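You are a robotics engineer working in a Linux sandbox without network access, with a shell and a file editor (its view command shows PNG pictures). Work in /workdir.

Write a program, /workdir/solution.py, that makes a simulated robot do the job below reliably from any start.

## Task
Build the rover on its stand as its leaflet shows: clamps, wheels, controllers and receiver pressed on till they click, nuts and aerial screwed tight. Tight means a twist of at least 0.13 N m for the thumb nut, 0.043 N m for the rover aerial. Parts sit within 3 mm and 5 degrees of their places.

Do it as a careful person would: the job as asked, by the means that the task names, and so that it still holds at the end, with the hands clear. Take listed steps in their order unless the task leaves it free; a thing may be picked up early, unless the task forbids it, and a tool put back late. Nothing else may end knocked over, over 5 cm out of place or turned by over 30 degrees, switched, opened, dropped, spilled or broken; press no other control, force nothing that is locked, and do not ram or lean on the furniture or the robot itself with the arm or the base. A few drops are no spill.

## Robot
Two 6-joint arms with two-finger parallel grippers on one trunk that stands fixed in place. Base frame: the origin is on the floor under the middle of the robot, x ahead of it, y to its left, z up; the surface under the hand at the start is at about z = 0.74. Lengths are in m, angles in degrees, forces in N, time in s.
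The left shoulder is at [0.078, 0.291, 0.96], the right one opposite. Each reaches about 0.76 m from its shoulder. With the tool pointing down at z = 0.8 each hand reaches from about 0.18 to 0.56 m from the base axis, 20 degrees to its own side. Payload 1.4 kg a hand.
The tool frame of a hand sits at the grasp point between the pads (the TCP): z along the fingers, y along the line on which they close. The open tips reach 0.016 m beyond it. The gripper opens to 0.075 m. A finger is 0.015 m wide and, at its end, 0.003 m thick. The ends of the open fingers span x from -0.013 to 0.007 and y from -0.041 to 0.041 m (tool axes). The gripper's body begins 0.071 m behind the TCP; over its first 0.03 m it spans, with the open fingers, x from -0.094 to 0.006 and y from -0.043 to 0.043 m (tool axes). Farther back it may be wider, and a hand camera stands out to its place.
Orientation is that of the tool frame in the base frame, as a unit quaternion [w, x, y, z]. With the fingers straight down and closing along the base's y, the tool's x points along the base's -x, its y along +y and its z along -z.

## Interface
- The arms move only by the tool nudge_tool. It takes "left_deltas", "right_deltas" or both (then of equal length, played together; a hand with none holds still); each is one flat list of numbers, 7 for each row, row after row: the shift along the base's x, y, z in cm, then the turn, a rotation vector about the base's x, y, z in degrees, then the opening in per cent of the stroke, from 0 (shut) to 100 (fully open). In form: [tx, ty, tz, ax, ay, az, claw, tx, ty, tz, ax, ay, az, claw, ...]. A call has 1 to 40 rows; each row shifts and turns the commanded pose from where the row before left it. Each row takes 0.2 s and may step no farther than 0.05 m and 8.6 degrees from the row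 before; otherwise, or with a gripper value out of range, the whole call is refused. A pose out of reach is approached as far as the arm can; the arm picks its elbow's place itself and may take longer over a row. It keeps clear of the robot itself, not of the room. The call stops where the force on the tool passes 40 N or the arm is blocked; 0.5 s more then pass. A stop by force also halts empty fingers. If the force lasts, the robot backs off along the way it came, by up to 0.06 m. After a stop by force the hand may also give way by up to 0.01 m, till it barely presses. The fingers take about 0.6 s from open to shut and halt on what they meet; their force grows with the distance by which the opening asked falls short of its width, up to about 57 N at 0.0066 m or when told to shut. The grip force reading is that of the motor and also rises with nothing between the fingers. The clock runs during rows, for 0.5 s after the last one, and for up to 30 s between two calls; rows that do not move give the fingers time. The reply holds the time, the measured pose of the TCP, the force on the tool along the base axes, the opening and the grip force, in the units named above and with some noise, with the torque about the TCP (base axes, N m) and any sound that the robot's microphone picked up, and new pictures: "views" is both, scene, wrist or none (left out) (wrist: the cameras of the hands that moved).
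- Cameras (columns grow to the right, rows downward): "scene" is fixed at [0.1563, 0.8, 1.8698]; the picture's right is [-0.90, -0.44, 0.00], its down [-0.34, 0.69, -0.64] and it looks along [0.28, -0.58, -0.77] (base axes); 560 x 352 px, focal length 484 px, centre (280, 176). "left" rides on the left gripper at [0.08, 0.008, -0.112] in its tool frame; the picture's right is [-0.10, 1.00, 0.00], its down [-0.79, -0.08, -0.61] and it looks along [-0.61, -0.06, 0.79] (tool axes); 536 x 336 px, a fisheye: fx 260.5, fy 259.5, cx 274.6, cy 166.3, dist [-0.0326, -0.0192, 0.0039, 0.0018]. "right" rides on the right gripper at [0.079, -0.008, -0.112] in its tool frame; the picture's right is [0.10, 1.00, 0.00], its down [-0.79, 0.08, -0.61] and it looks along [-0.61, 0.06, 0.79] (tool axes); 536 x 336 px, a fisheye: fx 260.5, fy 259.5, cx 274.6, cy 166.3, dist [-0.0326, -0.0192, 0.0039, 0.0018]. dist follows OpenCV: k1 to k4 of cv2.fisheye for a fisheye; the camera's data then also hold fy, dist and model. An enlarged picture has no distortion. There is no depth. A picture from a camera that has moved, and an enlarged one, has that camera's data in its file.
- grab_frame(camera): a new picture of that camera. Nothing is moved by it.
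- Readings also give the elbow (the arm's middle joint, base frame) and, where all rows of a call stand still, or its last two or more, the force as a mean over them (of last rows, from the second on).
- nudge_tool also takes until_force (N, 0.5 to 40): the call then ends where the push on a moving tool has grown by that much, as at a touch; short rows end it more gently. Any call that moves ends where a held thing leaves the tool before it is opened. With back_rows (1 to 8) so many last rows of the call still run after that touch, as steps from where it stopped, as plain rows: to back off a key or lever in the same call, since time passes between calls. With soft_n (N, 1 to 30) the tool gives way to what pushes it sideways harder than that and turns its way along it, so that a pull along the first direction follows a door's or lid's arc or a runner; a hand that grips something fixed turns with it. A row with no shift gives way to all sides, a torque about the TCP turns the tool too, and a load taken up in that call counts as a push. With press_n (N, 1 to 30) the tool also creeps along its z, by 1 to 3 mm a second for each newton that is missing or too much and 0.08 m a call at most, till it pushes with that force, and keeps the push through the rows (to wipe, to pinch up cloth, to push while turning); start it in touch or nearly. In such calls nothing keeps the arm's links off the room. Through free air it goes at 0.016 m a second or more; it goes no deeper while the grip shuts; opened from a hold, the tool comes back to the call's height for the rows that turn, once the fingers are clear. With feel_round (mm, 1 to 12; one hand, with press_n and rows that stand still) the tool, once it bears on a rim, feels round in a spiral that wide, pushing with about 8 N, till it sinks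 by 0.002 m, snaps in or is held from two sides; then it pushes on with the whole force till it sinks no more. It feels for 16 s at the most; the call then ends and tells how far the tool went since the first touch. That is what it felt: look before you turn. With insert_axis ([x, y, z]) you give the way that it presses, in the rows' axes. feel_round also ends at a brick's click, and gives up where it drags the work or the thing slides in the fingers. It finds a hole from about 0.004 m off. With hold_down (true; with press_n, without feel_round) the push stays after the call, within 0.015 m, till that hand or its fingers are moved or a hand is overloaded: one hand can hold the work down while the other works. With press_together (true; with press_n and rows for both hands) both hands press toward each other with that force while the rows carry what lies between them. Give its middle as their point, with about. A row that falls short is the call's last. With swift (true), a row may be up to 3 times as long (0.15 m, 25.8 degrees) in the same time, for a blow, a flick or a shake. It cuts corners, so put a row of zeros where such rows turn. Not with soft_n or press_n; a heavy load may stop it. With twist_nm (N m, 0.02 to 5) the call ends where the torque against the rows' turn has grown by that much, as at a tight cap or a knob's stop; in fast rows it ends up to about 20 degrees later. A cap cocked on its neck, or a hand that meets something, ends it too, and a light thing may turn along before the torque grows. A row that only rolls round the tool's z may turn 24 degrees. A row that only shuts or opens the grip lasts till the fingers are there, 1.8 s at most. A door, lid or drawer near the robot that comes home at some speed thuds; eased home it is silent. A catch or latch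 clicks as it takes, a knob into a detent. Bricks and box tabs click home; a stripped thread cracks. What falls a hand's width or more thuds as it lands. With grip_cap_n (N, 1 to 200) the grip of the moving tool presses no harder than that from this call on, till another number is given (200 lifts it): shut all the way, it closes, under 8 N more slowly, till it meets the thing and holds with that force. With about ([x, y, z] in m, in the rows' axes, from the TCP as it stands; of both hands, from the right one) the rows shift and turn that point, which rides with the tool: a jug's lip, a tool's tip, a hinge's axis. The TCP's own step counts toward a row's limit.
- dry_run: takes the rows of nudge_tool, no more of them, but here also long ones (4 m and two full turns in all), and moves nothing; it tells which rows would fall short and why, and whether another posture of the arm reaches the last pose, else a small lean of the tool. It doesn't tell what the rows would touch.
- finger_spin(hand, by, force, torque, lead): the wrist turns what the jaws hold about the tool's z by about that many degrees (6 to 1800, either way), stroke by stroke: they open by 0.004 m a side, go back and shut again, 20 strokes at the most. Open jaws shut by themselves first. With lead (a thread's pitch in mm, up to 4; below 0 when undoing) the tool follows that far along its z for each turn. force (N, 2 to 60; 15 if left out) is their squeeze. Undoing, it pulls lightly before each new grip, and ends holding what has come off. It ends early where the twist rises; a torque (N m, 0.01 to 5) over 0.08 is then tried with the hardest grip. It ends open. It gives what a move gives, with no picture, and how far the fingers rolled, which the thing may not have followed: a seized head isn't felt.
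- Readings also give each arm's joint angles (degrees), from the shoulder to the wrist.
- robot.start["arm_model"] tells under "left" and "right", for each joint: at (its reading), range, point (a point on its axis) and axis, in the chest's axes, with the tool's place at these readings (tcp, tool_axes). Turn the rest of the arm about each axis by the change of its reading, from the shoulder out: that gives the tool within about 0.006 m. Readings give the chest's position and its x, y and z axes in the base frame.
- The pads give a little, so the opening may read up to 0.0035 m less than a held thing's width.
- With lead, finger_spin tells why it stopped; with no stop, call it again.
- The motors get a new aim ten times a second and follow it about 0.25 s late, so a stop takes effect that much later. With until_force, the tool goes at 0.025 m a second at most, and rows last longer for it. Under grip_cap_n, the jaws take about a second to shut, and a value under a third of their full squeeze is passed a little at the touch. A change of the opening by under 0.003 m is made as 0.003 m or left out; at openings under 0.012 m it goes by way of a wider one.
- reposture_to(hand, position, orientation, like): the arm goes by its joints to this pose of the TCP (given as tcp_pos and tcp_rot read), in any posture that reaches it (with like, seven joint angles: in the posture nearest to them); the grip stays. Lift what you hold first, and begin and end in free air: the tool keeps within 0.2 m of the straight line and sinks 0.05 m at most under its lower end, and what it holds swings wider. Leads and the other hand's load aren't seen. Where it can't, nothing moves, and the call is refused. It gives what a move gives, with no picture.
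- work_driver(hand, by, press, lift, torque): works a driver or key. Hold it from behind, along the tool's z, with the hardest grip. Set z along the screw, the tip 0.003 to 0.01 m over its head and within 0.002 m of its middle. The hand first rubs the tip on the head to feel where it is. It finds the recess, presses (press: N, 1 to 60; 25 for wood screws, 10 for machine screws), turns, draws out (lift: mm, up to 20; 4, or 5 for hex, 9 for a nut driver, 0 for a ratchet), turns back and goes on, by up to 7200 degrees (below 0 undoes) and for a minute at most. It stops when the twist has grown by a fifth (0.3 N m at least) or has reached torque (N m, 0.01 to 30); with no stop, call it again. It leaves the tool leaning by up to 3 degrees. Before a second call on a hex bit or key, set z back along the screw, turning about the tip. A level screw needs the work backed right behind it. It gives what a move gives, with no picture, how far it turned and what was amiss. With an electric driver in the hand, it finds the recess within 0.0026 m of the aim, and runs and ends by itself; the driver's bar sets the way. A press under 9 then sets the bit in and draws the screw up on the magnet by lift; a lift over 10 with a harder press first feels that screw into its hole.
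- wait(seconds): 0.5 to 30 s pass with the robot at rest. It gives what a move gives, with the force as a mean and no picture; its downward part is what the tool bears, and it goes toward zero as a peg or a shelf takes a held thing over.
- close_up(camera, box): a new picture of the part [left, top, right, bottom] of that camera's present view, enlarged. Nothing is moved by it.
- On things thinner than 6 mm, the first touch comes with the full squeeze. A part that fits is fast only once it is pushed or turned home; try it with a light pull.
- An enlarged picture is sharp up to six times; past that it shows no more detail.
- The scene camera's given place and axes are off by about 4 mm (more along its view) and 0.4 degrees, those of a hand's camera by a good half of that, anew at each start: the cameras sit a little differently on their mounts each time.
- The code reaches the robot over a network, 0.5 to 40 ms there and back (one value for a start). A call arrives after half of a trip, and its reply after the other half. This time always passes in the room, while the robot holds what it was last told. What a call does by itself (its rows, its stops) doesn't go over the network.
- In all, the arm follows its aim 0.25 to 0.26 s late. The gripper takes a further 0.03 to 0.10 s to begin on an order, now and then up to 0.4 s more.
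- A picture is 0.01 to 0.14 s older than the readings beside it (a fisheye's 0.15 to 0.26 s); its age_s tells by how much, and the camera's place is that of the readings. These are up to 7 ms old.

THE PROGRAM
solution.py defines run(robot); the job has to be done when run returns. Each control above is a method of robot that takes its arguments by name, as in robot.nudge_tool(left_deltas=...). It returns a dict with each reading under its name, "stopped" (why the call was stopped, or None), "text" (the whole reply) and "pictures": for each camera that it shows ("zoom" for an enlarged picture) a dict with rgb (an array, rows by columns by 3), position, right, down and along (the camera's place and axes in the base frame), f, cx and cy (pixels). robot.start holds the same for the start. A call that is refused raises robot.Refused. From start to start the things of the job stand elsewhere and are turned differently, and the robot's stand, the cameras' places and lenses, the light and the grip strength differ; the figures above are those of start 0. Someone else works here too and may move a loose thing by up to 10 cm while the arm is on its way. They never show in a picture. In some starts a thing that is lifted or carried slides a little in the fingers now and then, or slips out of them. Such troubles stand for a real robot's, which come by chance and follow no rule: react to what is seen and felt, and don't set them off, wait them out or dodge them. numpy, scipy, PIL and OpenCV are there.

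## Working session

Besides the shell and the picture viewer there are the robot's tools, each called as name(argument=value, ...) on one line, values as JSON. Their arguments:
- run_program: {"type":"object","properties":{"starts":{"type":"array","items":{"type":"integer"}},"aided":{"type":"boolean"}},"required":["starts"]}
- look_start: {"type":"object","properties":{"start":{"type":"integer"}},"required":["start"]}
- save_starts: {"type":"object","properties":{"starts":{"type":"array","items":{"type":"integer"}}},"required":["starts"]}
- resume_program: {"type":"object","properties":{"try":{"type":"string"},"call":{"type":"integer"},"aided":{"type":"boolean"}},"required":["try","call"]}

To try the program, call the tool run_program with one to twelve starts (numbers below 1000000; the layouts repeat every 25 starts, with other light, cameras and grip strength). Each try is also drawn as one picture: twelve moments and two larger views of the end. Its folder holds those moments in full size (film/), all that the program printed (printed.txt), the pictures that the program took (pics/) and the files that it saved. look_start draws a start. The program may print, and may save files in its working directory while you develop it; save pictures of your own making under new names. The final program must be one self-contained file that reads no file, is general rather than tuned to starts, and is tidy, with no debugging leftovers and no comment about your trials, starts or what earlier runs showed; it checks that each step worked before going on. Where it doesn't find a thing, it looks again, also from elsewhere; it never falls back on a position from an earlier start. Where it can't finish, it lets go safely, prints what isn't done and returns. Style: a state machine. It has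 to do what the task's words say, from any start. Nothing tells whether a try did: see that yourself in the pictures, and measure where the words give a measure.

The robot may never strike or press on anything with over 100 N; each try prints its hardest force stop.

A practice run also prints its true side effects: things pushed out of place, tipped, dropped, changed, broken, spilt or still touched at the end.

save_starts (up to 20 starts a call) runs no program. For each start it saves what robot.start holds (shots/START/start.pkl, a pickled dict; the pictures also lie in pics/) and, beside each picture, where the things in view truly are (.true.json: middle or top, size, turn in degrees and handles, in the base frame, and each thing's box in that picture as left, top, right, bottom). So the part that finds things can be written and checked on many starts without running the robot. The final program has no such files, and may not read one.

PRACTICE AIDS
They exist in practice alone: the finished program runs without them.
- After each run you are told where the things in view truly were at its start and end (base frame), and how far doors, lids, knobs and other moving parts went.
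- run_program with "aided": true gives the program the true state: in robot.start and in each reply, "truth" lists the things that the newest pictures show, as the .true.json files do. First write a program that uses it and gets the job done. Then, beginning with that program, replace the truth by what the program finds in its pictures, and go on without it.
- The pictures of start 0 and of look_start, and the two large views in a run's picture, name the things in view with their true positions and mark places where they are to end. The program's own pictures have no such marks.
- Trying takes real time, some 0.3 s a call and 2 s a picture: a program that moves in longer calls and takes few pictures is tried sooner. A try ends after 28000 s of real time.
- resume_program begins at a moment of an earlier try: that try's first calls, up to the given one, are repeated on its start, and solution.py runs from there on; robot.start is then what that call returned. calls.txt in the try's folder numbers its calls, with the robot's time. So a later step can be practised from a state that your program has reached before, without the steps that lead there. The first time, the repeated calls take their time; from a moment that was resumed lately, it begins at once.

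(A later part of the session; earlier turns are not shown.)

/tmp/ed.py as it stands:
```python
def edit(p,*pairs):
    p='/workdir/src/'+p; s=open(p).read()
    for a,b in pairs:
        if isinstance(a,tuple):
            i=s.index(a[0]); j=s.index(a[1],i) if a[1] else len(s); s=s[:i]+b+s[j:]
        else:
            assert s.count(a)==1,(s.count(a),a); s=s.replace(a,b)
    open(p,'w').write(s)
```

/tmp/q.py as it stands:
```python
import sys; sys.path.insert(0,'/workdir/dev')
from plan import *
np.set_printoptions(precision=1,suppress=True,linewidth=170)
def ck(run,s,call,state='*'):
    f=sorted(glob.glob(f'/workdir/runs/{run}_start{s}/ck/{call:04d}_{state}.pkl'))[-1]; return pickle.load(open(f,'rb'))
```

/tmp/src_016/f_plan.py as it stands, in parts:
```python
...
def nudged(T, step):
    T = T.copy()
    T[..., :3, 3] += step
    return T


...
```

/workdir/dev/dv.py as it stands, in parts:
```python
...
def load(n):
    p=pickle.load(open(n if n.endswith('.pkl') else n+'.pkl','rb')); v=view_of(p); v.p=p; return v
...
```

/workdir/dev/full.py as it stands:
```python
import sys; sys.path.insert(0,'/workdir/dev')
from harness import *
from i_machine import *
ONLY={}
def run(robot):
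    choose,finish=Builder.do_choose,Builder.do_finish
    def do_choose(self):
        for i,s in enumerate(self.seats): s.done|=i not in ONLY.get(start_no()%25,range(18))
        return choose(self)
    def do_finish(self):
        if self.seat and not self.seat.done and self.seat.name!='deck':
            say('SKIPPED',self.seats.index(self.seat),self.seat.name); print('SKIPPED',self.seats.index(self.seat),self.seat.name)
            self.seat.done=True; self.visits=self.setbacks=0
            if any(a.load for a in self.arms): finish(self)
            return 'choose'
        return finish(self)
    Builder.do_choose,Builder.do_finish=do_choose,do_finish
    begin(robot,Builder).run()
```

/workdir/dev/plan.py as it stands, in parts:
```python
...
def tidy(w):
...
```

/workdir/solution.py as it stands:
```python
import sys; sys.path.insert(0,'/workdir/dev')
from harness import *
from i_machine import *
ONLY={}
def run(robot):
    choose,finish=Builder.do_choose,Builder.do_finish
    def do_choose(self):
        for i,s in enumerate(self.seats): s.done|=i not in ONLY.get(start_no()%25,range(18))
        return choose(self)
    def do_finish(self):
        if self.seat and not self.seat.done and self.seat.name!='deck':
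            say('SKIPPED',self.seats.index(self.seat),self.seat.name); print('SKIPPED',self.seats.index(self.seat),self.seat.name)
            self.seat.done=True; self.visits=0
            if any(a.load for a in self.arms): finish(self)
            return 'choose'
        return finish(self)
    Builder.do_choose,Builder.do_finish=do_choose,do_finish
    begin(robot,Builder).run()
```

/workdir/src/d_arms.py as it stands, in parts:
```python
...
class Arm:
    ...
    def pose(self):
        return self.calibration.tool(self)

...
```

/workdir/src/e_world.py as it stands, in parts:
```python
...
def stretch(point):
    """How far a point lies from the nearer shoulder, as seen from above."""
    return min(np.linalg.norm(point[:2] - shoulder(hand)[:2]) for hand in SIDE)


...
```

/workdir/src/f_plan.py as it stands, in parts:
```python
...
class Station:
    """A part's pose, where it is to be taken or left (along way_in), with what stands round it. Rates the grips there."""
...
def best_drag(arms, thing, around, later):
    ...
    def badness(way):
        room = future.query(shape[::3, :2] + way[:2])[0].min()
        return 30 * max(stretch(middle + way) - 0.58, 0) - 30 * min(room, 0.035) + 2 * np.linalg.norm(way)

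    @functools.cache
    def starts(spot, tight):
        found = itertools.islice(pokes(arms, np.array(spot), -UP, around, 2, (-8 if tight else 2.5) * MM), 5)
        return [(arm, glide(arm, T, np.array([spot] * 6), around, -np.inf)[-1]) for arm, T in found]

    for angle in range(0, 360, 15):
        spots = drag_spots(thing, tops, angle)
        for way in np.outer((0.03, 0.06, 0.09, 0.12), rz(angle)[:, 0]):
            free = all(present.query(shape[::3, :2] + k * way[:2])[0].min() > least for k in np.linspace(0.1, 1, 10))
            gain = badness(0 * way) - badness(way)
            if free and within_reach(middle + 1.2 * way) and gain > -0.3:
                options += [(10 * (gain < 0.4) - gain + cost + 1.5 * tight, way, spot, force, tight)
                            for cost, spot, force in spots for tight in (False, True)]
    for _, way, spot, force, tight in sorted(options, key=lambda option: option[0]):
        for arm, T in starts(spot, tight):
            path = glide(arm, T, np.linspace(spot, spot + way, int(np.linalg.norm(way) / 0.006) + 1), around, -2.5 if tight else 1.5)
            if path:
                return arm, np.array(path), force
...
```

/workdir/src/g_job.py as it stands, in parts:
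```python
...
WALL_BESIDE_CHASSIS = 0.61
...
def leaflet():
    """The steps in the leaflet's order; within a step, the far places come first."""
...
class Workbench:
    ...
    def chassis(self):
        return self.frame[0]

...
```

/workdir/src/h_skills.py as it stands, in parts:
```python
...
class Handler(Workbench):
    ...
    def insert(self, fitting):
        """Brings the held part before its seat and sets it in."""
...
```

```bash
cd /workdir/dev; cat > /tmp/e.py <<'E'
import sys; sys.path.insert(0,'/workdir/dev')
from ed import edit
edit('f_plan.py',
 ("""        return 30 * max(stretch(middle + way) - 0.58, 0) - 30 * min(room, 0.035) + 2 * np.linalg.norm(way)
""","""        there, far = Station(thing.name, nudged(thing.pose, way), around), stretch(middle + way)
        strain = min(1 + far, *(there.strain(arm).min() for arm in arms))
        return strain + 30 * max(far - 0.58, 0) - 30 * min(room, 0.035) + 2 * np.linalg.norm(way)
"""),
 ("    for angle in range(0, 360, 15):\n        spots","    here = badness(np.zeros(3))\n    for angle in range(0, 360, 15):\n        spots"),
 ("gain = badness(0 * way) - badness(way)","gain = here - badness(way)"),
)
E
python /tmp/e.py; RUN=028 UPTO=6 python plan.py 60 | tail -3 | cut -c1-250; cat > /tmp/t.py <<'E'
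exec(open('/tmp/q.py').read())
for s in range(50,62):
    f=sorted(glob.glob(f'/workdir/runs/028_start{s}/ck/*_tidy.pkl'))[0]; w=pickle.load(open(f,'rb')); w.seats=leaflet()
    for a in w.arms: a.rows=0; a.wall=w.chassis.pose[1,3]-WALL_BESIDE_CHASSIS
    if s!=58: print(s); tidy(w)
E
timeout 550 python /tmp/t.py | grep -v "force" | cut -c1-120
```

```text
   force 0.0
   force 0.0
clamp      3.1s  DRAG[ 639.85 -319.59] r lean 40 az   0 [  0. -30.] DRAG[ 639.85 -349.59] r lean 40 az   0 [-15.   -25.98] DRAG[ 624.85 -375.57] r lean 40 az   0 [-15.   -25.98] | r w9 lean 35 az -76 > lean 80 az  35 fit 3.4 poke r lean 20 az  30 24/
50
 TIDY clamp [689. 187.] 1.5s l lean 50 az  16 lean 44 az  20 [-102.  -60.]
 TIDY deck [ 731. -515.] 1.3s r lean 60 az -30 lean 60 az -30 [-104.  -60.]
tidy done 0.4s
51
 TIDY controller [ 535. -130.] 1.0s r lean  0 az   0 lean  6 az  -1 [ 78. -47.]
 TIDY deck [ 647. -522.] 1.9s r lean 50 az -30 lean 50 az -30 [-120.    0.]
 TIDY clamp [747. 210.] 1.1s l lean 50 az -15 lean 49 az -14 [-63. -64.]
 TIDY clamp [683. 146.] 1.4s l lean 40 az -30 lean 40 az -30 [-52.  30.]
tidy done 0.5s
52
 TIDY controller [685.  91.] 1.4s l lean 45 az -30 lean 41 az -31 [-87.  20.]
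 TIDY deck [ 753. -540.] 1.9s r lean 61 az   0 lean 61 az   0 [-104.  -60.]
tidy done 0.9s
53
 TIDY controller [461. 113.] 2.4s l lean  0 az   0 lean  0 az   0 [-42.  42.]
tidy done 1.5s
54
tidy done 0.7s
55
 TIDY controller [ 582. -275.] 0.9s r lean 30 az   0 lean 30 az   0 [-78. -45.]
tidy done 0.4s
56
 TIDY clamp [ 670. -232.] 2.2s r lean 29 az  16 lean 22 az   9 [ -28. -118.]
tidy done 0.7s
57
 TIDY controller [ 422. -289.] 0.9s r lean  0 az   0 lean  0 az   0 [-58. -16.]
tidy done 0.4s
59
 TIDY controller [742.  69.] 1.2s l lean 55 az -30 lean 45 az -24 [-117.    1.]
 TIDY battery [751. -42.] 7.7s l lean 66 az -11 lean 57 az -10 [-30. 114.]
tidy done 0.7s
60
 TIDY clamp [ 686. -152.] 3.0s r lean 50 az  30 lean 50 az  30 [-45. -78.]
 TIDY battery [774. 192.] 1.8s l lean 65 az -30 lean 57 az -33 [-86.  81.]
tidy done 1.1s
61
 TIDY nut [497. -76.] 1.0s r lean 20 az  30 lean 20 az  30 [-30.  52.]
tidy done 1.2s
```

```bash
cd /workdir; cp dev/full.py solution.py; df -h /workdir | tail -1; du -sh runs; python -c "
import sys; sys.path.insert(0,'dev')
import solution"
```

```text
/dev/vda        252G   18G   65G  22% /
16G	runs
```

run_program(starts=[75,76,77,78,79,80,81,82,83,84,85,86])

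```text
start 75: the program ran to its end; ended at 2193 s after 1261 calls; force stops 0; side effects: none; picture: runs/029_start75/film.png
truly, at the start (base frame, m): gear motor middle [0.42, 0.017, 0.75], turned 115.0 degrees; gear motor middle [0.437, -0.166, 0.75], turned 77.0 degrees; gear motor middle [0.495, 0.072, 0.75], turned 111.0 degrees; gear motor middle [0.53, -0.283, 0.75], turned 72.0 degrees; rover battery middle [0.337, 0.133, 0.749], turned 116.0 degrees; rover deck middle [0.735, -0.522, 0.747], turned -112.0 degrees; rover wheel middle [0.557, 0.202, 0.772], turned 106.0 degrees; rover wheel middle [0.552, -0.353, 0.772], turned 105.0 degrees; rover wheel middle [0.564, 0.254, 0.772], turned 106.0 degrees; rover wheel middle [0.552, -0.405, 0.772], turned 105.0 degrees; motor clamp middle [0.69, 0.186, 0.753], turned 155.0 degrees; thumb nut middle [0.476, 0.163, 0.746], turned -152.0 degrees; motor clamp middle [0.687, -0.171, 0.748], turned -167.0 degrees; thumb nut middle [0.356, -0.375, 0.746], turned -65.0 degrees; motor controller middle [0.705, -0.297, 0.748], turned -41.0 degrees; motor controller middle [0.63, 0.076, 0.748], turned 177.0 degrees
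truly, at the end (base frame, m): gear motor middle [0.538, -0.041, 0.783], turned 92.0 degrees; gear motor middle [0.663, -0.108, 0.783], turned 1.0 degrees; gear motor middle [0.539, -0.111, 0.783], turned -179.0 degrees; gear motor middle [0.662, -0.038, 0.783], turned 1.0 degrees; rover battery middle [0.6, -0.075, 0.782], turned 91.0 degrees; rover deck middle [0.599, -0.076, 0.813], turned -89.0 degrees; rover wheel middle [0.661, -0.01, 0.783], turned 178.0 degrees; rover wheel middle [0.539, -0.14, 0.783], turned 2.0 degrees; rover wheel middle [0.537, -0.013, 0.783], turned -179.0 degrees; rover wheel middle [0.663, -0.137, 0.783], turned 1.0 degrees; motor clamp middle [0.538, -0.076, 0.792], turned 92.0 degrees; thumb nut middle [0.643, -0.074, 0.815], turned 156.0 degrees; motor clamp middle [0.662, -0.074, 0.793], turned 91.0 degrees; thumb nut middle [0.557, -0.076, 0.815], turned -118.0 degrees; motor controller middle [0.583, -0.076, 0.818], turned 91.0 degrees; motor controller middle [0.615, -0.076, 0.818], turned 91.0 degrees
The rover is built.

start 76: the program ran to its end; ended at 2506 s after 1905 calls; force stops 0; side effects: none; picture: runs/029_start76/film.png
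truly, at the start (base frame, m): gear motor middle [0.467, 0.073, 0.75], turned 119.0 degrees; gear motor middle [0.53, -0.193, 0.75], turned 94.0 degrees; gear motor middle [0.583, 0.169, 0.75], turned 126.0 degrees; gear motor middle [0.686, -0.209, 0.75], turned 80.0 degrees; rover battery middle [0.449, -0.057, 0.749], turned 16.0 degrees; rover deck middle [0.64, -0.509, 0.747], turned 143.0 degrees; rover wheel middle [0.54, 0.243, 0.772], turned 113.0 degrees; rover wheel middle [0.53, -0.311, 0.772], turned 115.0 degrees; rover wheel middle [0.54, 0.295, 0.772], turned 113.0 degrees; rover wheel middle [0.538, -0.362, 0.772], turned 115.0 degrees; motor clamp middle [0.743, 0.216, 0.748], turned -43.0 degrees; thumb nut middle [0.425, 0.236, 0.746], turned 87.0 degrees; motor clamp middle [0.436, -0.195, 0.748], turned -36.0 degrees; thumb nut middle [0.611, -0.23, 0.746], turned 81.0 degrees; motor controller middle [0.53, -0.122, 0.748], turned 26.0 degrees; motor controller middle [0.353, -0.164, 0.748], turned 24.0 degrees
truly, at the end (base frame, m): gear motor middle [0.538, 0.011, 0.783], turned 28.0 degrees; gear motor middle [0.539, -0.059, 0.783], turned 100.0 degrees; gear motor middle [0.662, 0.01, 0.783], turned 79.0 degrees; gear motor middle [0.662, -0.059, 0.783], turned 100.0 degrees; rover battery middle [0.6, -0.024, 0.782], turned 90.0 degrees; rover deck middle [0.439, -0.082, 0.747], turned 10.0 degrees; rover wheel middle [0.663, 0.039, 0.783], turned 178.0 degrees; rover wheel middle [0.539, -0.087, 0.783], turned 1.0 degrees; rover wheel middle [0.54, 0.295, 0.772], turned 112.0 degrees; rover wheel middle [0.662, -0.087, 0.783], turned 0.0 degrees; motor clamp middle [0.539, 0.003, 0.804], turned -87.0 degrees; thumb nut middle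 [0.425, 0.236, 0.746], turned 87.0 degrees; motor clamp middle [0.662, -0.024, 0.792], turned 88.0 degrees; thumb nut middle [0.611, -0.23, 0.746], turned 81.0 degrees; motor controller middle [0.603, -0.168, 0.748], turned 32.0 degrees; motor controller middle [0.353, -0.164, 0.748], turned 24.0 degrees
SKIPPED 5 clamp
SKIPPED 8 wheel
Setback: the deck does not go into its seat
Setback: the deck does not go into its seat
Setback: the deck does not go into its seat
Setback: the deck does not go into its seat
Setback: the deck does not go into its seat
Setback: the deck does not go into its seat
Setback: the deck does not go into its seat
Setback: the deck does not go into its seat
Not done: deck, nut, nut, controller, controller, receiver, aerial

start 77: the program ran to its end; ended at 3529 s after 2487 calls; force stops 0; side effects: none; picture: runs/029_start77/film.png
truly, at the start (base frame, m): gear motor middle [0.478, 0.09, 0.75], turned 60.0 degrees; gear motor middle [0.463, -0.251, 0.75], turned 81.0 degrees; gear motor middle [0.532, 0.097, 0.75], turned 98.0 degrees; gear motor middle [0.627, -0.216, 0.75], turned 100.0 degrees; rover battery middle [0.474, -0.019, 0.749], turned 60.0 degrees; rover deck middle [0.738, -0.524, 0.747], turned -142.0 degrees; rover wheel middle [0.514, 0.189, 0.772], turned 112.0 degrees; rover wheel middle [0.528, -0.326, 0.772], turned 106.0 degrees; rover wheel middle [0.516, 0.241, 0.772], turned 112.0 degrees; rover wheel middle [0.529, -0.378, 0.772], turned 106.0 degrees; motor clamp middle [0.331, 0.207, 0.748], turned -106.0 degrees; thumb nut middle [0.459, 0.425, 0.746], turned 83.0 degrees; motor clamp middle [0.543, -0.228, 0.748], turned 136.0 degrees; thumb nut middle [0.422, -0.401, 0.746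], turned -178.0 degrees; motor controller middle [0.672, 0.099, 0.748], turned 136.0 degrees; motor controller middle [0.709, -0.278, 0.748], turned -32.0 degrees
truly, at the end (base frame, m): gear motor middle [0.538, -0.11, 0.783], turned -180.0 degrees; gear motor middle [0.662, -0.109, 0.783], turned 0.0 degrees; gear motor middle [0.538, -0.04, 0.783], turned 83.0 degrees; gear motor middle [0.662, -0.039, 0.783], turned 0.0 degrees; rover battery middle [0.599, -0.074, 0.782], turned 90.0 degrees; rover deck middle [0.6, -0.075, 0.813], turned -89.0 degrees; rover wheel middle [0.662, -0.011, 0.783], turned 180.0 degrees; rover wheel middle [0.662, -0.137, 0.783], turned 0.0 degrees; rover wheel middle [0.538, -0.012, 0.783], turned 12.0 degrees; rover wheel middle [0.481, 0.112, 0.768], turned -140.0 degrees; motor clamp middle [0.662, -0.075, 0.792], turned 88.0 degrees; thumb nut middle [0.556, -0.074, 0.815], turned -35.0 degrees; motor clamp middle [0.538, -0.074, 0.792], turned 91.0 degrees; thumb nut middle [0.643, -0.075, 0.815], turned 157.0 degrees; motor controller middle [0.616, -0.075, 0.818], turned 90.0 degrees; motor controller middle [0.584, -0.075, 0.818], turned -89.0 degrees
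Setback: the wheel does not go into its seat
Setback: the wheel does not go into its seat
Setback: the wheel does not go into its seat
Setback: the wheel does not go into its seat
Setback: the wheel does not go into its seat
Setback: the wheel does not go into its seat
Setback: the wheel does not go into its seat
SKIPPED 9 wheel
The rover is built.

start 78: the program ran to its end; ended at 2066 s after 1202 calls; force stops 0; side effects: none; picture: runs/029_start78/film.png
truly, at the start (base frame, m): gear motor middle [0.349, 0.1, 0.75], turned 85.0 degrees; gear motor middle [0.387, -0.129, 0.75], turned 82.0 degrees; gear motor middle [0.531, 0.198, 0.75], turned 92.0 degrees; gear motor middle [0.47, -0.152, 0.75], turned 60.0 degrees; rover battery middle [0.444, -0.048, 0.749], turned -179.0 degrees; rover deck middle [0.492, -0.45, 0.747], turned -154.0 degrees; rover wheel middle [0.617, 0.195, 0.772], turned 136.0 degrees; rover wheel middle [0.483, -0.232, 0.772], turned 104.0 degrees; rover wheel middle [0.597, 0.243, 0.772], turned 136.0 degrees; rover wheel middle [0.48, -0.284, 0.772], turned 104.0 degrees; motor clamp middle [0.442, 0.224, 0.748], turned -145.0 degrees; thumb nut middle [0.412, 0.044, 0.746], turned 41.0 degrees; motor clamp middle [0.579, -0.237, 0.753], turned 98.0 degrees; thumb nut middle [0.671, -0.315, 0.746], turned 86.0 degrees; motor controller middle [0.644, -0.144, 0.748], turned 145.0 degrees; motor controller middle [0.48, 0.115, 0.748], turned -38.0 degrees
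truly, at the end (base frame, m): gear motor middle [0.488, 0.059, 0.783], turned 90.0 degrees; gear motor middle [0.489, -0.01, 0.783], turned 91.0 degrees; gear motor middle [0.613, 0.059, 0.783], turned 90.0 degrees; gear motor middle [0.613, -0.01, 0.783], turned 92.0 degrees; rover battery middle [0.551, 0.025, 0.782], turned 90.0 degrees; rover deck middle [0.55, 0.024, 0.813], turned -90.0 degrees; rover wheel middle [0.488, 0.088, 0.783], turned 180.0 degrees; rover wheel middle [0.613, -0.038, 0.783], turned 2.0 degrees; rover wheel middle [0.612, 0.088, 0.783], turned -180.0 degrees; rover wheel middle [0.489, -0.039, 0.783], turned 6.0 degrees; motor clamp middle [0.489, 0.024, 0.792], turned 89.0 degrees; thumb nut middle [0.594, 0.025, 0.815], turned 109.0 degrees; motor clamp middle [0.613, 0.025, 0.792], turned 90.0 degrees; thumb nut middle [0.507, 0.024, 0.815], turned 130.0 degrees; motor controller middle [0.534, 0.024, 0.818], turned 90.0 degrees; motor controller middle [0.566, 0.024, 0.818], turned -90.0 degrees
Setback: the receiver does not go into its seat
The rover is built.

start 79: the program ran to its end; ended at 2195 s after 1237 calls; force stops 2, the hardest at 40 N; side effects: none; picture: runs/029_start79/film.png
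truly, at the start (base frame, m): gear motor middle [0.424, 0.116, 0.75], turned 88.0 degrees; gear motor middle [0.574, -0.158, 0.75], turned 83.0 degrees; gear motor middle [0.517, 0.161, 0.75], turned 107.0 degrees; gear motor middle [0.507, -0.172, 0.75], turned 63.0 degrees; rover battery middle [0.622, 0.163, 0.749], turned 60.0 degrees; rover deck middle [0.585, -0.388, 0.747], turned -97.0 degrees; rover wheel middle [0.507, 0.292, 0.772], turned 116.0 degrees; rover wheel middle [0.495, -0.257, 0.772], turned 105.0 degrees; rover wheel middle [0.504, 0.344, 0.772], turned 116.0 degrees; rover wheel middle [0.494, -0.309, 0.772], turned 105.0 degrees; motor clamp middle [0.72, 0.424, 0.748], turned -152.0 degrees; thumb nut middle [0.359, 0.347, 0.746], turned -83.0 degrees; motor clamp middle [0.319, -0.202, 0.748], turned 87.0 degrees; thumb nut middle [0.561, -0.507, 0.746], turned -117.0 degrees; motor controller middle [0.371, -0.354, 0.748], turned 104.0 degrees; motor controller middle [0.659, -0.18, 0.748], turned 118.0 degrees
truly, at the end (base frame, m): gear motor middle [0.489, 0.059, 0.783], turned 90.0 degrees; gear motor middle [0.613, -0.01, 0.783], turned 91.0 degrees; gear motor middle [0.612, 0.06, 0.783], turned 89.0 degrees; gear motor middle [0.489, -0.011, 0.783], turned 90.0 degrees; rover battery middle [0.551, 0.024, 0.782], turned 90.0 degrees; rover deck middle [0.55, 0.024, 0.813], turned -90.0 degrees; rover wheel middle [0.612, 0.088, 0.783], turned 177.0 degrees; rover wheel middle [0.613, -0.038, 0.783], turned 2.0 degrees; rover wheel middle [0.488, 0.088, 0.783], turned 179.0 degrees; rover wheel middle [0.489, -0.039, 0.783], turned 0.0 degrees; motor clamp middle [0.489, 0.024, 0.792], turned 90.0 degrees; thumb nut middle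 [0.594, 0.025, 0.815], turned -34.0 degrees; motor clamp middle [0.613, 0.025, 0.792], turned 90.0 degrees; thumb nut middle [0.507, 0.024, 0.815], turned 41.0 degrees; motor controller middle [0.534, 0.027, 0.82], turned -90.0 degrees; motor controller middle [0.566, 0.024, 0.818], turned 90.0 degrees
Setback: the motor sits badly in the fingers
Setback: the motor sits badly in the fingers
The controller is in its place, but it was not felt or heard to go home.
The rover is built.

start 80: the program ran to its end; ended at 1904 s after 1089 calls; force stops 0; side effects: none; picture: runs/029_start80/film.png
truly, at the start (base frame, m): gear motor middle [0.455, -0.025, 0.75], turned 87.0 degrees; gear motor middle [0.35, -0.228, 0.75], turned 117.0 degrees; gear motor middle [0.523, 0.0, 0.75], turned 75.0 degrees; gear motor middle [0.568, -0.366, 0.75], turned 120.0 degrees; rover battery middle [0.393, -0.072, 0.749], turned -159.0 degrees; rover deck middle [0.432, -0.662, 0.747], turned -30.0 degrees; rover wheel middle [0.478, 0.083, 0.772], turned 111.0 degrees; rover wheel middle [0.542, -0.442, 0.772], turned 97.0 degrees; rover wheel middle [0.48, 0.135, 0.772], turned 111.0 degrees; rover wheel middle [0.534, -0.494, 0.772], turned 97.0 degrees; motor clamp middle [0.67, 0.104, 0.748], turned -85.0 degrees; thumb nut middle [0.579, -0.052, 0.746], turned 51.0 degrees; motor clamp middle [0.659, -0.315, 0.748], turned -163.0 degrees; thumb nut middle [0.455, -0.334, 0.746], turned 85.0 degrees; motor controller middle [0.448, -0.499, 0.748], turned -179.0 degrees; motor controller middle [0.589, -0.268, 0.748], turned -103.0 degrees
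truly, at the end (base frame, m): gear motor middle [0.612, -0.14, 0.783], turned 90.0 degrees; gear motor middle [0.613, -0.21, 0.783], turned 90.0 degrees; gear motor middle [0.488, -0.141, 0.783], turned 90.0 degrees; gear motor middle [0.489, -0.211, 0.783], turned 90.0 degrees; rover battery middle [0.55, -0.176, 0.782], turned 90.0 degrees; rover deck middle [0.55, -0.176, 0.813], turned -90.0 degrees; rover wheel middle [0.612, -0.112, 0.783], turned 180.0 degrees; rover wheel middle [0.613, -0.238, 0.783], turned 3.0 degrees; rover wheel middle [0.488, -0.112, 0.783], turned 179.0 degrees; rover wheel middle [0.489, -0.239, 0.783], turned 1.0 degrees; motor clamp middle [0.488, -0.175, 0.792], turned 90.0 degrees; thumb nut middle [0.507, -0.175, 0.815], turned 67.0 degrees; motor clamp middle [0.612, -0.175, 0.792], turned 90.0 degrees; thumb nut middle [0.594, -0.175, 0.815], turned 25.0 degrees; motor controller middle [0.534, -0.176, 0.818], turned -90.0 degrees; motor controller middle [0.566, -0.176, 0.818], turned -89.0 degrees
The rover is built.

start 81: the program ran to its end; ended at 2041 s after 1197 calls; force stops 0; side effects: none; picture: runs/029_start81/film.png
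truly, at the start (base frame, m): gear motor middle [0.351, -0.107, 0.75], turned 74.0 degrees; gear motor middle [0.472, -0.299, 0.75], turned 98.0 degrees; gear motor middle [0.458, -0.051, 0.75], turned 127.0 degrees; gear motor middle [0.575, -0.363, 0.75], turned 84.0 degrees; rover battery middle [0.346, 0.23, 0.749], turned 137.0 degrees; rover deck middle [0.627, -0.612, 0.747], turned -95.0 degrees; rover wheel middle [0.49, 0.093, 0.772], turned 113.0 degrees; rover wheel middle [0.547, -0.445, 0.772], turned 101.0 degrees; rover wheel middle [0.49, 0.145, 0.772], turned 113.0 degrees; rover wheel middle [0.543, -0.497, 0.772], turned 101.0 degrees; motor clamp middle [0.58, -0.071, 0.748], turned -179.0 degrees; thumb nut middle [0.52, 0.008, 0.746], turned -119.0 degrees; motor clamp middle [0.667, -0.226, 0.748], turned 107.0 degrees; thumb nut middle [0.305, -0.379, 0.746], turned 132.0 degrees; motor controller middle [0.403, -0.424, 0.748], turned 4.0 degrees; motor controller middle [0.398, -0.28, 0.748], turned 135.0 degrees
truly, at the end (base frame, m): gear motor middle [0.488, -0.139, 0.783], turned 92.0 degrees; gear motor middle [0.611, -0.211, 0.783], turned 87.0 degrees; gear motor middle [0.613, -0.141, 0.783], turned 91.0 degrees; gear motor middle [0.487, -0.209, 0.783], turned 87.0 degrees; rover battery middle [0.55, -0.175, 0.782], turned 89.0 degrees; rover deck middle [0.549, -0.175, 0.813], turned -90.0 degrees; rover wheel middle [0.613, -0.112, 0.783], turned 178.0 degrees; rover wheel middle [0.611, -0.239, 0.783], turned -1.0 degrees; rover wheel middle [0.489, -0.111, 0.783], turned 179.0 degrees; rover wheel middle [0.487, -0.237, 0.783], turned 4.0 degrees; motor clamp middle [0.612, -0.176, 0.792], turned 89.0 degrees; thumb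 nut middle [0.593, -0.176, 0.815], turned -158.0 degrees; motor clamp middle [0.488, -0.174, 0.792], turned 89.0 degrees; thumb nut middle [0.506, -0.174, 0.815], turned -89.0 degrees; motor controller middle [0.565, -0.175, 0.818], turned 91.0 degrees; motor controller middle [0.533, -0.175, 0.818], turned 90.0 degrees
The rover is built.

start 82: the program ran to its end; ended at 2536 s after 1742 calls; force stops 0; side effects: none; picture: runs/029_start82/film.png
truly, at the start (base frame, m): gear motor middle [0.308, -0.025, 0.75], turned 72.0 degrees; gear motor middle [0.292, -0.3, 0.75], turned 124.0 degrees; gear motor middle [0.427, -0.009, 0.75], turned 112.0 degrees; gear motor middle [0.454, -0.349, 0.75], turned 92.0 degrees; rover battery middle [0.503, -0.269, 0.749], turned 90.0 degrees; rover deck middle [0.481, -0.652, 0.747], turned -74.0 degrees; rover wheel middle [0.478, 0.083, 0.772], turned 117.0 degrees; rover wheel middle [0.498, -0.493, 0.772], turned 130.0 degrees; rover wheel middle [0.475, 0.135, 0.772], turned 117.0 degrees; rover wheel middle [0.52, -0.54, 0.772], turned 130.0 degrees; motor clamp middle [0.658, 0.218, 0.748], turned -39.0 degrees; thumb nut middle [0.548, 0.264, 0.746], turned 97.0 degrees; motor clamp middle [0.351, -0.39, 0.748], turned -75.0 degrees; thumb nut middle [0.54, -0.345, 0.746], turned -42.0 degrees; motor controller middle [0.422, -0.281, 0.748], turned -155.0 degrees; motor controller middle [0.514, -0.051, 0.748], turned 70.0 degrees
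truly, at the end (base frame, m): gear motor middle [0.438, -0.209, 0.783], turned -93.0 degrees; gear motor middle [0.439, -0.139, 0.783], turned -88.0 degrees; gear motor middle [0.563, -0.14, 0.783], turned 92.0 degrees; gear motor middle [0.562, -0.21, 0.783], turned 87.0 degrees; rover battery middle [0.501, -0.175, 0.782], turned 90.0 degrees; rover deck middle [0.5, -0.175, 0.816], turned -91.0 degrees; rover wheel middle [0.563, -0.112, 0.783], turned 179.0 degrees; rover wheel middle [0.562, -0.238, 0.783], turned 1.0 degrees; rover wheel middle [0.439, -0.111, 0.783], turned 179.0 degrees; rover wheel middle [0.438, -0.237, 0.783], turned 0.0 degrees; motor clamp middle [0.439, -0.174, 0.798], turned 89.0 degrees; thumb nut middle [0.457, -0.174, 0.82], turned -114.0 degrees; motor clamp middle [0.562, -0.175, 0.792], turned 91.0 degrees; thumb nut middle [0.544, -0.175, 0.816], turned -173.0 degrees; motor controller middle [0.516, -0.175, 0.819], turned 89.0 degrees; motor controller middle [0.484, -0.174, 0.821], turned 89.0 degrees
Setback: the motor sits badly in the fingers
Setback: the right arm fell short
SKIPPED 5 clamp
Setback: the deck does not go into its seat
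Setback: the deck does not go into its seat
Setback: the controller does not go into its seat
Setback: the controller does not go into its seat
Setback: the controller does not go into its seat
SKIPPED 17 aerial
The rover is built.

start 83: the program ran to its end; ended at 2372 s after 1314 calls; force stops 0; side effects: none; picture: runs/029_start83/film.png
truly, at the start (base frame, m): gear motor middle [0.518, 0.025, 0.75], turned 62.0 degrees; gear motor middle [0.523, -0.301, 0.75], turned 94.0 degrees; gear motor middle [0.67, 0.026, 0.75], turned 120.0 degrees; gear motor middle [0.575, -0.267, 0.75], turned 111.0 degrees; rover battery middle [0.687, -0.279, 0.749], turned 83.0 degrees; rover deck middle [0.452, -0.57, 0.747], turned 51.0 degrees; rover wheel middle [0.561, 0.156, 0.772], turned 115.0 degrees; rover wheel middle [0.548, -0.389, 0.772], turned 108.0 degrees; rover wheel middle [0.559, 0.208, 0.772], turned 115.0 degrees; rover wheel middle [0.549, -0.441, 0.772], turned 108.0 degrees; motor clamp middle [0.41, -0.12, 0.748], turned 1.0 degrees; thumb nut middle [0.351, 0.201, 0.746], turned -54.0 degrees; motor clamp middle [0.426, -0.299, 0.748], turned 177.0 degrees; thumb nut middle [0.42, -0.393, 0.746], turned -179.0 degrees; motor controller middle [0.485, -0.214, 0.748], turned 143.0 degrees; motor controller middle [0.735, -0.099, 0.748], turned -59.0 degrees
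truly, at the end (base frame, m): gear motor middle [0.538, -0.091, 0.783], turned 83.0 degrees; gear motor middle [0.662, -0.089, 0.783], turned 0.0 degrees; gear motor middle [0.539, -0.161, 0.783], turned -179.0 degrees; gear motor middle [0.663, -0.159, 0.783], turned 98.0 degrees; rover battery middle [0.6, -0.125, 0.782], turned 91.0 degrees; rover deck middle [0.6, -0.126, 0.813], turned -89.0 degrees; rover wheel middle [0.537, -0.063, 0.783], turned 179.0 degrees; rover wheel middle [0.539, -0.189, 0.783], turned 1.0 degrees; rover wheel middle [0.662, -0.061, 0.783], turned 1.0 degrees; rover wheel middle [0.663, -0.187, 0.783], turned 1.0 degrees; motor clamp middle [0.684, -0.131, 0.783], turned -89.0 degrees; thumb nut middle [0.557, -0.126, 0.815], turned -132.0 degrees; motor clamp middle [0.662, -0.124, 0.792], turned 91.0 degrees; thumb nut middle [0.644, -0.124, 0.815], turned 137.0 degrees; motor controller middle [0.616, -0.126, 0.818], turned 91.0 degrees; motor controller middle [0.758, -0.055, 0.748], turned -59.0 degrees
SKIPPED 5 clamp
Setback: the controller is out of reach
Setback: the controller is out of reach
Setback: the controller is out of reach
Setback: the controller is out of reach
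Setback: the controller is out of reach
Setback: the controller is out of reach
Setback: the controller is out of reach
Setback: the controller is out of reach
Setback: the controller is out of reach
SKIPPED 15 controller
The rover is built.

start 84: the program ran to its end; ended at 2220 s after 1303 calls; force stops 0; side effects: none; picture: runs/029_start84/film.png
truly, at the start (base frame, m): gear motor middle [0.512, 0.066, 0.75], turned 104.0 degrees; gear motor middle [0.641, -0.304, 0.75], turned 53.0 degrees; gear motor middle [0.611, 0.0, 0.75], turned 63.0 degrees; gear motor middle [0.548, -0.253, 0.75], turned 113.0 degrees; rover battery middle [0.742, -0.037, 0.749], turned -6.0 degrees; rover deck middle [0.49, -0.519, 0.747], turned -88.0 degrees; rover wheel middle [0.519, 0.139, 0.772], turned 111.0 degrees; rover wheel middle [0.531, -0.374, 0.772], turned 104.0 degrees; rover wheel middle [0.521, 0.191, 0.772], turned 111.0 degrees; rover wheel middle [0.529, -0.426, 0.772], turned 104.0 degrees; motor clamp middle [0.432, 0.205, 0.748], turned -91.0 degrees; thumb nut middle [0.493, 0.271, 0.746], turned -95.0 degrees; motor clamp middle [0.441, -0.309, 0.748], turned 61.0 degrees; thumb nut middle [0.572, -0.604, 0.746], turned -49.0 degrees; motor controller middle [0.734, 0.074, 0.748], turned -112.0 degrees; motor controller middle [0.463, -0.114, 0.748], turned 112.0 degrees
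truly, at the end (base frame, m): gear motor middle [0.662, -0.089, 0.783], turned 90.0 degrees; gear motor middle [0.663, -0.159, 0.783], turned 91.0 degrees; gear motor middle [0.539, -0.16, 0.783], turned -180.0 degrees; gear motor middle [0.538, -0.09, 0.783], turned -90.0 degrees; rover battery middle [0.601, -0.125, 0.782], turned -89.0 degrees; rover deck middle [0.6, -0.125, 0.813], turned -90.0 degrees; rover wheel middle [0.662, -0.061, 0.783], turned 178.0 degrees; rover wheel middle [0.539, -0.189, 0.783], turned 178.0 degrees; rover wheel middle [0.538, -0.062, 0.783], turned 174.0 degrees; rover wheel middle [0.663, -0.187, 0.783], turned 1.0 degrees; motor clamp middle [0.538, -0.125, 0.792], turned 90.0 degrees; thumb nut middle [0.557, -0.125, 0.815], turned 169.0 degrees; motor clamp middle [0.662, -0.124, 0.792], turned 88.0 degrees; thumb nut middle [0.644, -0.124, 0.815], turned 39.0 degrees; motor controller middle [0.584, -0.126, 0.818], turned 90.0 degrees; motor controller middle [0.616, -0.125, 0.818], turned 90.0 degrees
The rover is built.

start 85: the program ran to its end; ended at 2172 s after 1365 calls; force stops 0; side effects: none; picture: runs/029_start85/film.png
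truly, at the start (base frame, m): gear motor middle [0.348, -0.01, 0.75], turned 67.0 degrees; gear motor middle [0.603, -0.195, 0.75], turned 88.0 degrees; gear motor middle [0.607, 0.101, 0.75], turned 127.0 degrees; gear motor middle [0.513, -0.234, 0.75], turned 62.0 degrees; rover battery middle [0.763, 0.188, 0.749], turned -165.0 degrees; rover deck middle [0.553, -0.531, 0.747], turned -79.0 degrees; rover wheel middle [0.509, 0.178, 0.772], turned 122.0 degrees; rover wheel middle [0.422, -0.379, 0.772], turned 100.0 degrees; rover wheel middle [0.501, 0.23, 0.772], turned 122.0 degrees; rover wheel middle [0.417, -0.43, 0.772], turned 100.0 degrees; motor clamp middle [0.314, 0.199, 0.748], turned -114.0 degrees; thumb nut middle [0.457, 0.331, 0.746], turned 162.0 degrees; motor clamp middle [0.679, -0.154, 0.748], turned -105.0 degrees; thumb nut middle [0.582, -0.295, 0.746], turned 167.0 degrees; motor controller middle [0.387, -0.135, 0.748], turned -58.0 degrees; motor controller middle [0.449, -0.176, 0.748], turned 114.0 degrees
truly, at the end (base frame, m): gear motor middle [0.612, -0.04, 0.783], turned 90.0 degrees; gear motor middle [0.612, -0.11, 0.783], turned 90.0 degrees; gear motor middle [0.489, -0.041, 0.783], turned 90.0 degrees; gear motor middle [0.488, -0.11, 0.783], turned 90.0 degrees; rover battery middle [0.55, -0.075, 0.782], turned 90.0 degrees; rover deck middle [0.55, -0.076, 0.813], turned -90.0 degrees; rover wheel middle [0.612, -0.012, 0.783], turned 179.0 degrees; rover wheel middle [0.488, -0.139, 0.783], turned 178.0 degrees; rover wheel middle [0.489, -0.012, 0.783], turned 179.0 degrees; rover wheel middle [0.612, -0.138, 0.783], turned 0.0 degrees; motor clamp middle [0.613, -0.075, 0.792], turned 90.0 degrees; thumb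 nut middle [0.507, -0.076, 0.815], turned 39.0 degrees; motor clamp middle [0.489, -0.076, 0.792], turned 91.0 degrees; thumb nut middle [0.594, -0.075, 0.815], turned -171.0 degrees; motor controller middle [0.534, -0.076, 0.818], turned -89.0 degrees; motor controller middle [0.566, -0.076, 0.818], turned 90.0 degrees
The rover is built.

start 86: the program ran to its end; ended at 2141 s after 1266 calls; force stops 0; side effects: none; picture: runs/029_start86/film.png
truly, at the start (base frame, m): gear motor middle [0.58, -0.001, 0.75], turned 106.0 degrees; gear motor middle [0.37, -0.25, 0.75], turned 102.0 degrees; gear motor middle [0.516, 0.018, 0.75], turned 91.0 degrees; gear motor middle [0.471, -0.354, 0.75], turned 106.0 degrees; rover battery middle [0.375, -0.019, 0.749], turned 36.0 degrees; rover deck middle [0.625, -0.665, 0.747], turned -138.0 degrees; rover wheel middle [0.51, 0.091, 0.772], turned 123.0 degrees; rover wheel middle [0.485, -0.434, 0.772], turned 109.0 degrees; rover wheel middle [0.501, 0.142, 0.772], turned 123.0 degrees; rover wheel middle [0.487, -0.486, 0.772], turned 109.0 degrees; motor clamp middle [0.413, 0.209, 0.748], turned -147.0 degrees; thumb nut middle [0.482, -0.076, 0.746], turned 48.0 degrees; motor clamp middle [0.595, -0.31, 0.748], turned -68.0 degrees; thumb nut middle [0.663, -0.463, 0.746], turned 170.0 degrees; motor controller middle [0.435, -0.237, 0.748], turned 119.0 degrees; motor controller middle [0.317, -0.42, 0.748], turned -145.0 degrees
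truly, at the end (base frame, m): gear motor middle [0.487, -0.209, 0.783], turned -179.0 degrees; gear motor middle [0.611, -0.139, 0.783], turned 0.0 degrees; gear motor middle [0.487, -0.14, 0.783], turned 94.0 degrees; gear motor middle [0.612, -0.209, 0.783], turned 86.0 degrees; rover battery middle [0.55, -0.175, 0.782], turned -90.0 degrees; rover deck middle [0.549, -0.175, 0.813], turned -90.0 degrees; rover wheel middle [0.611, -0.111, 0.783], turned 1.0 degrees; rover wheel middle [0.488, -0.237, 0.783], turned 3.0 degrees; rover wheel middle [0.487, -0.111, 0.783], turned 180.0 degrees; rover wheel middle [0.612, -0.238, 0.783], turned 0.0 degrees; motor clamp middle [0.612, -0.175, 0.792], turned 90.0 degrees; thumb nut middle [0.593, -0.175, 0.815], turned -23.0 degrees; motor clamp middle [0.488, -0.174, 0.792], turned 89.0 degrees; thumb nut middle [0.506, -0.174, 0.815], turned 164.0 degrees; motor controller middle [0.565, -0.175, 0.818], turned 90.0 degrees; motor controller middle [0.533, -0.175, 0.818], turned -90.0 degrees
Setback: the right arm stopped in row 4 (right hand): the held thing left the tool; the commanded pose is now the measured one
Setback: the controller does not go into its seat
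The rover is built.
```

```bash
cd /workdir; ls; wc -l src/*.py; cat /tmp/s.sh; cat /tmp/l.sh; cat /tmp/q.py; cat dev/full.py; cat dev/resume.txt
```

```text
dev
pics
runs
shots
solution.py
src
start0
   179 src/a_geometry.py
   129 src/b_models.py
   267 src/c_vision.py
   287 src/d_arms.py
   174 src/e_world.py
   347 src/f_plan.py
   309 src/g_job.py
   503 src/h_skills.py
   218 src/i_machine.py
  2413 total
#!/bin/bash
# s.sh run start seat [pattern]
awk -v s="$3" '/STATE/{p=($5==s)} p' /workdir/runs/$1_start$2/log.txt | grep -E "${4:-.}" | sed 's/  */ /g' | cut -c1-${W:-150}
# l.sh run start from to : list traces
ls /workdir/runs/$1_start$2/tr/*.jpg | awk -F/ -v a=$3 -v b=$4 '{n=substr($NF,1,4)+0; if(n>=a&&n<=b) print}' | grep "${5:-.}"
import sys; sys.path.insert(0,'/workdir/dev')
from plan import *
np.set_printoptions(precision=1,suppress=True,linewidth=170)
def ck(run,s,call,state='*'):
    f=sorted(glob.glob(f'/workdir/runs/{run}_start{s}/ck/{call:04d}_{state}.pkl'))[-1]; return pickle.load(open(f,'rb'))
import sys; sys.path.insert(0,'/workdir/dev')
from harness import *
from i_machine import *
ONLY={}
def run(robot):
    choose,finish=Builder.do_choose,Builder.do_finish
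    def do_choose(self):
        for i,s in enumerate(self.seats): s.done|=i not in ONLY.get(start_no()%25,range(18))
        return choose(self)
    def do_finish(self):
        if self.seat and not self.seat.done and self.seat.name!='deck':
            say('SKIPPED',self.seats.index(self.seat),self.seat.name); print('SKIPPED',self.seats.index(self.seat),self.seat.name)
            self.seat.done=True; self.visits=self.setbacks=0
            if any(a.load for a in self.arms): finish(self)
            return 'choose'
        return finish(self)
    Builder.do_choose,Builder.do_finish=do_choose,do_finish
    begin(robot,Builder).run()
017/0167
025/0184
```

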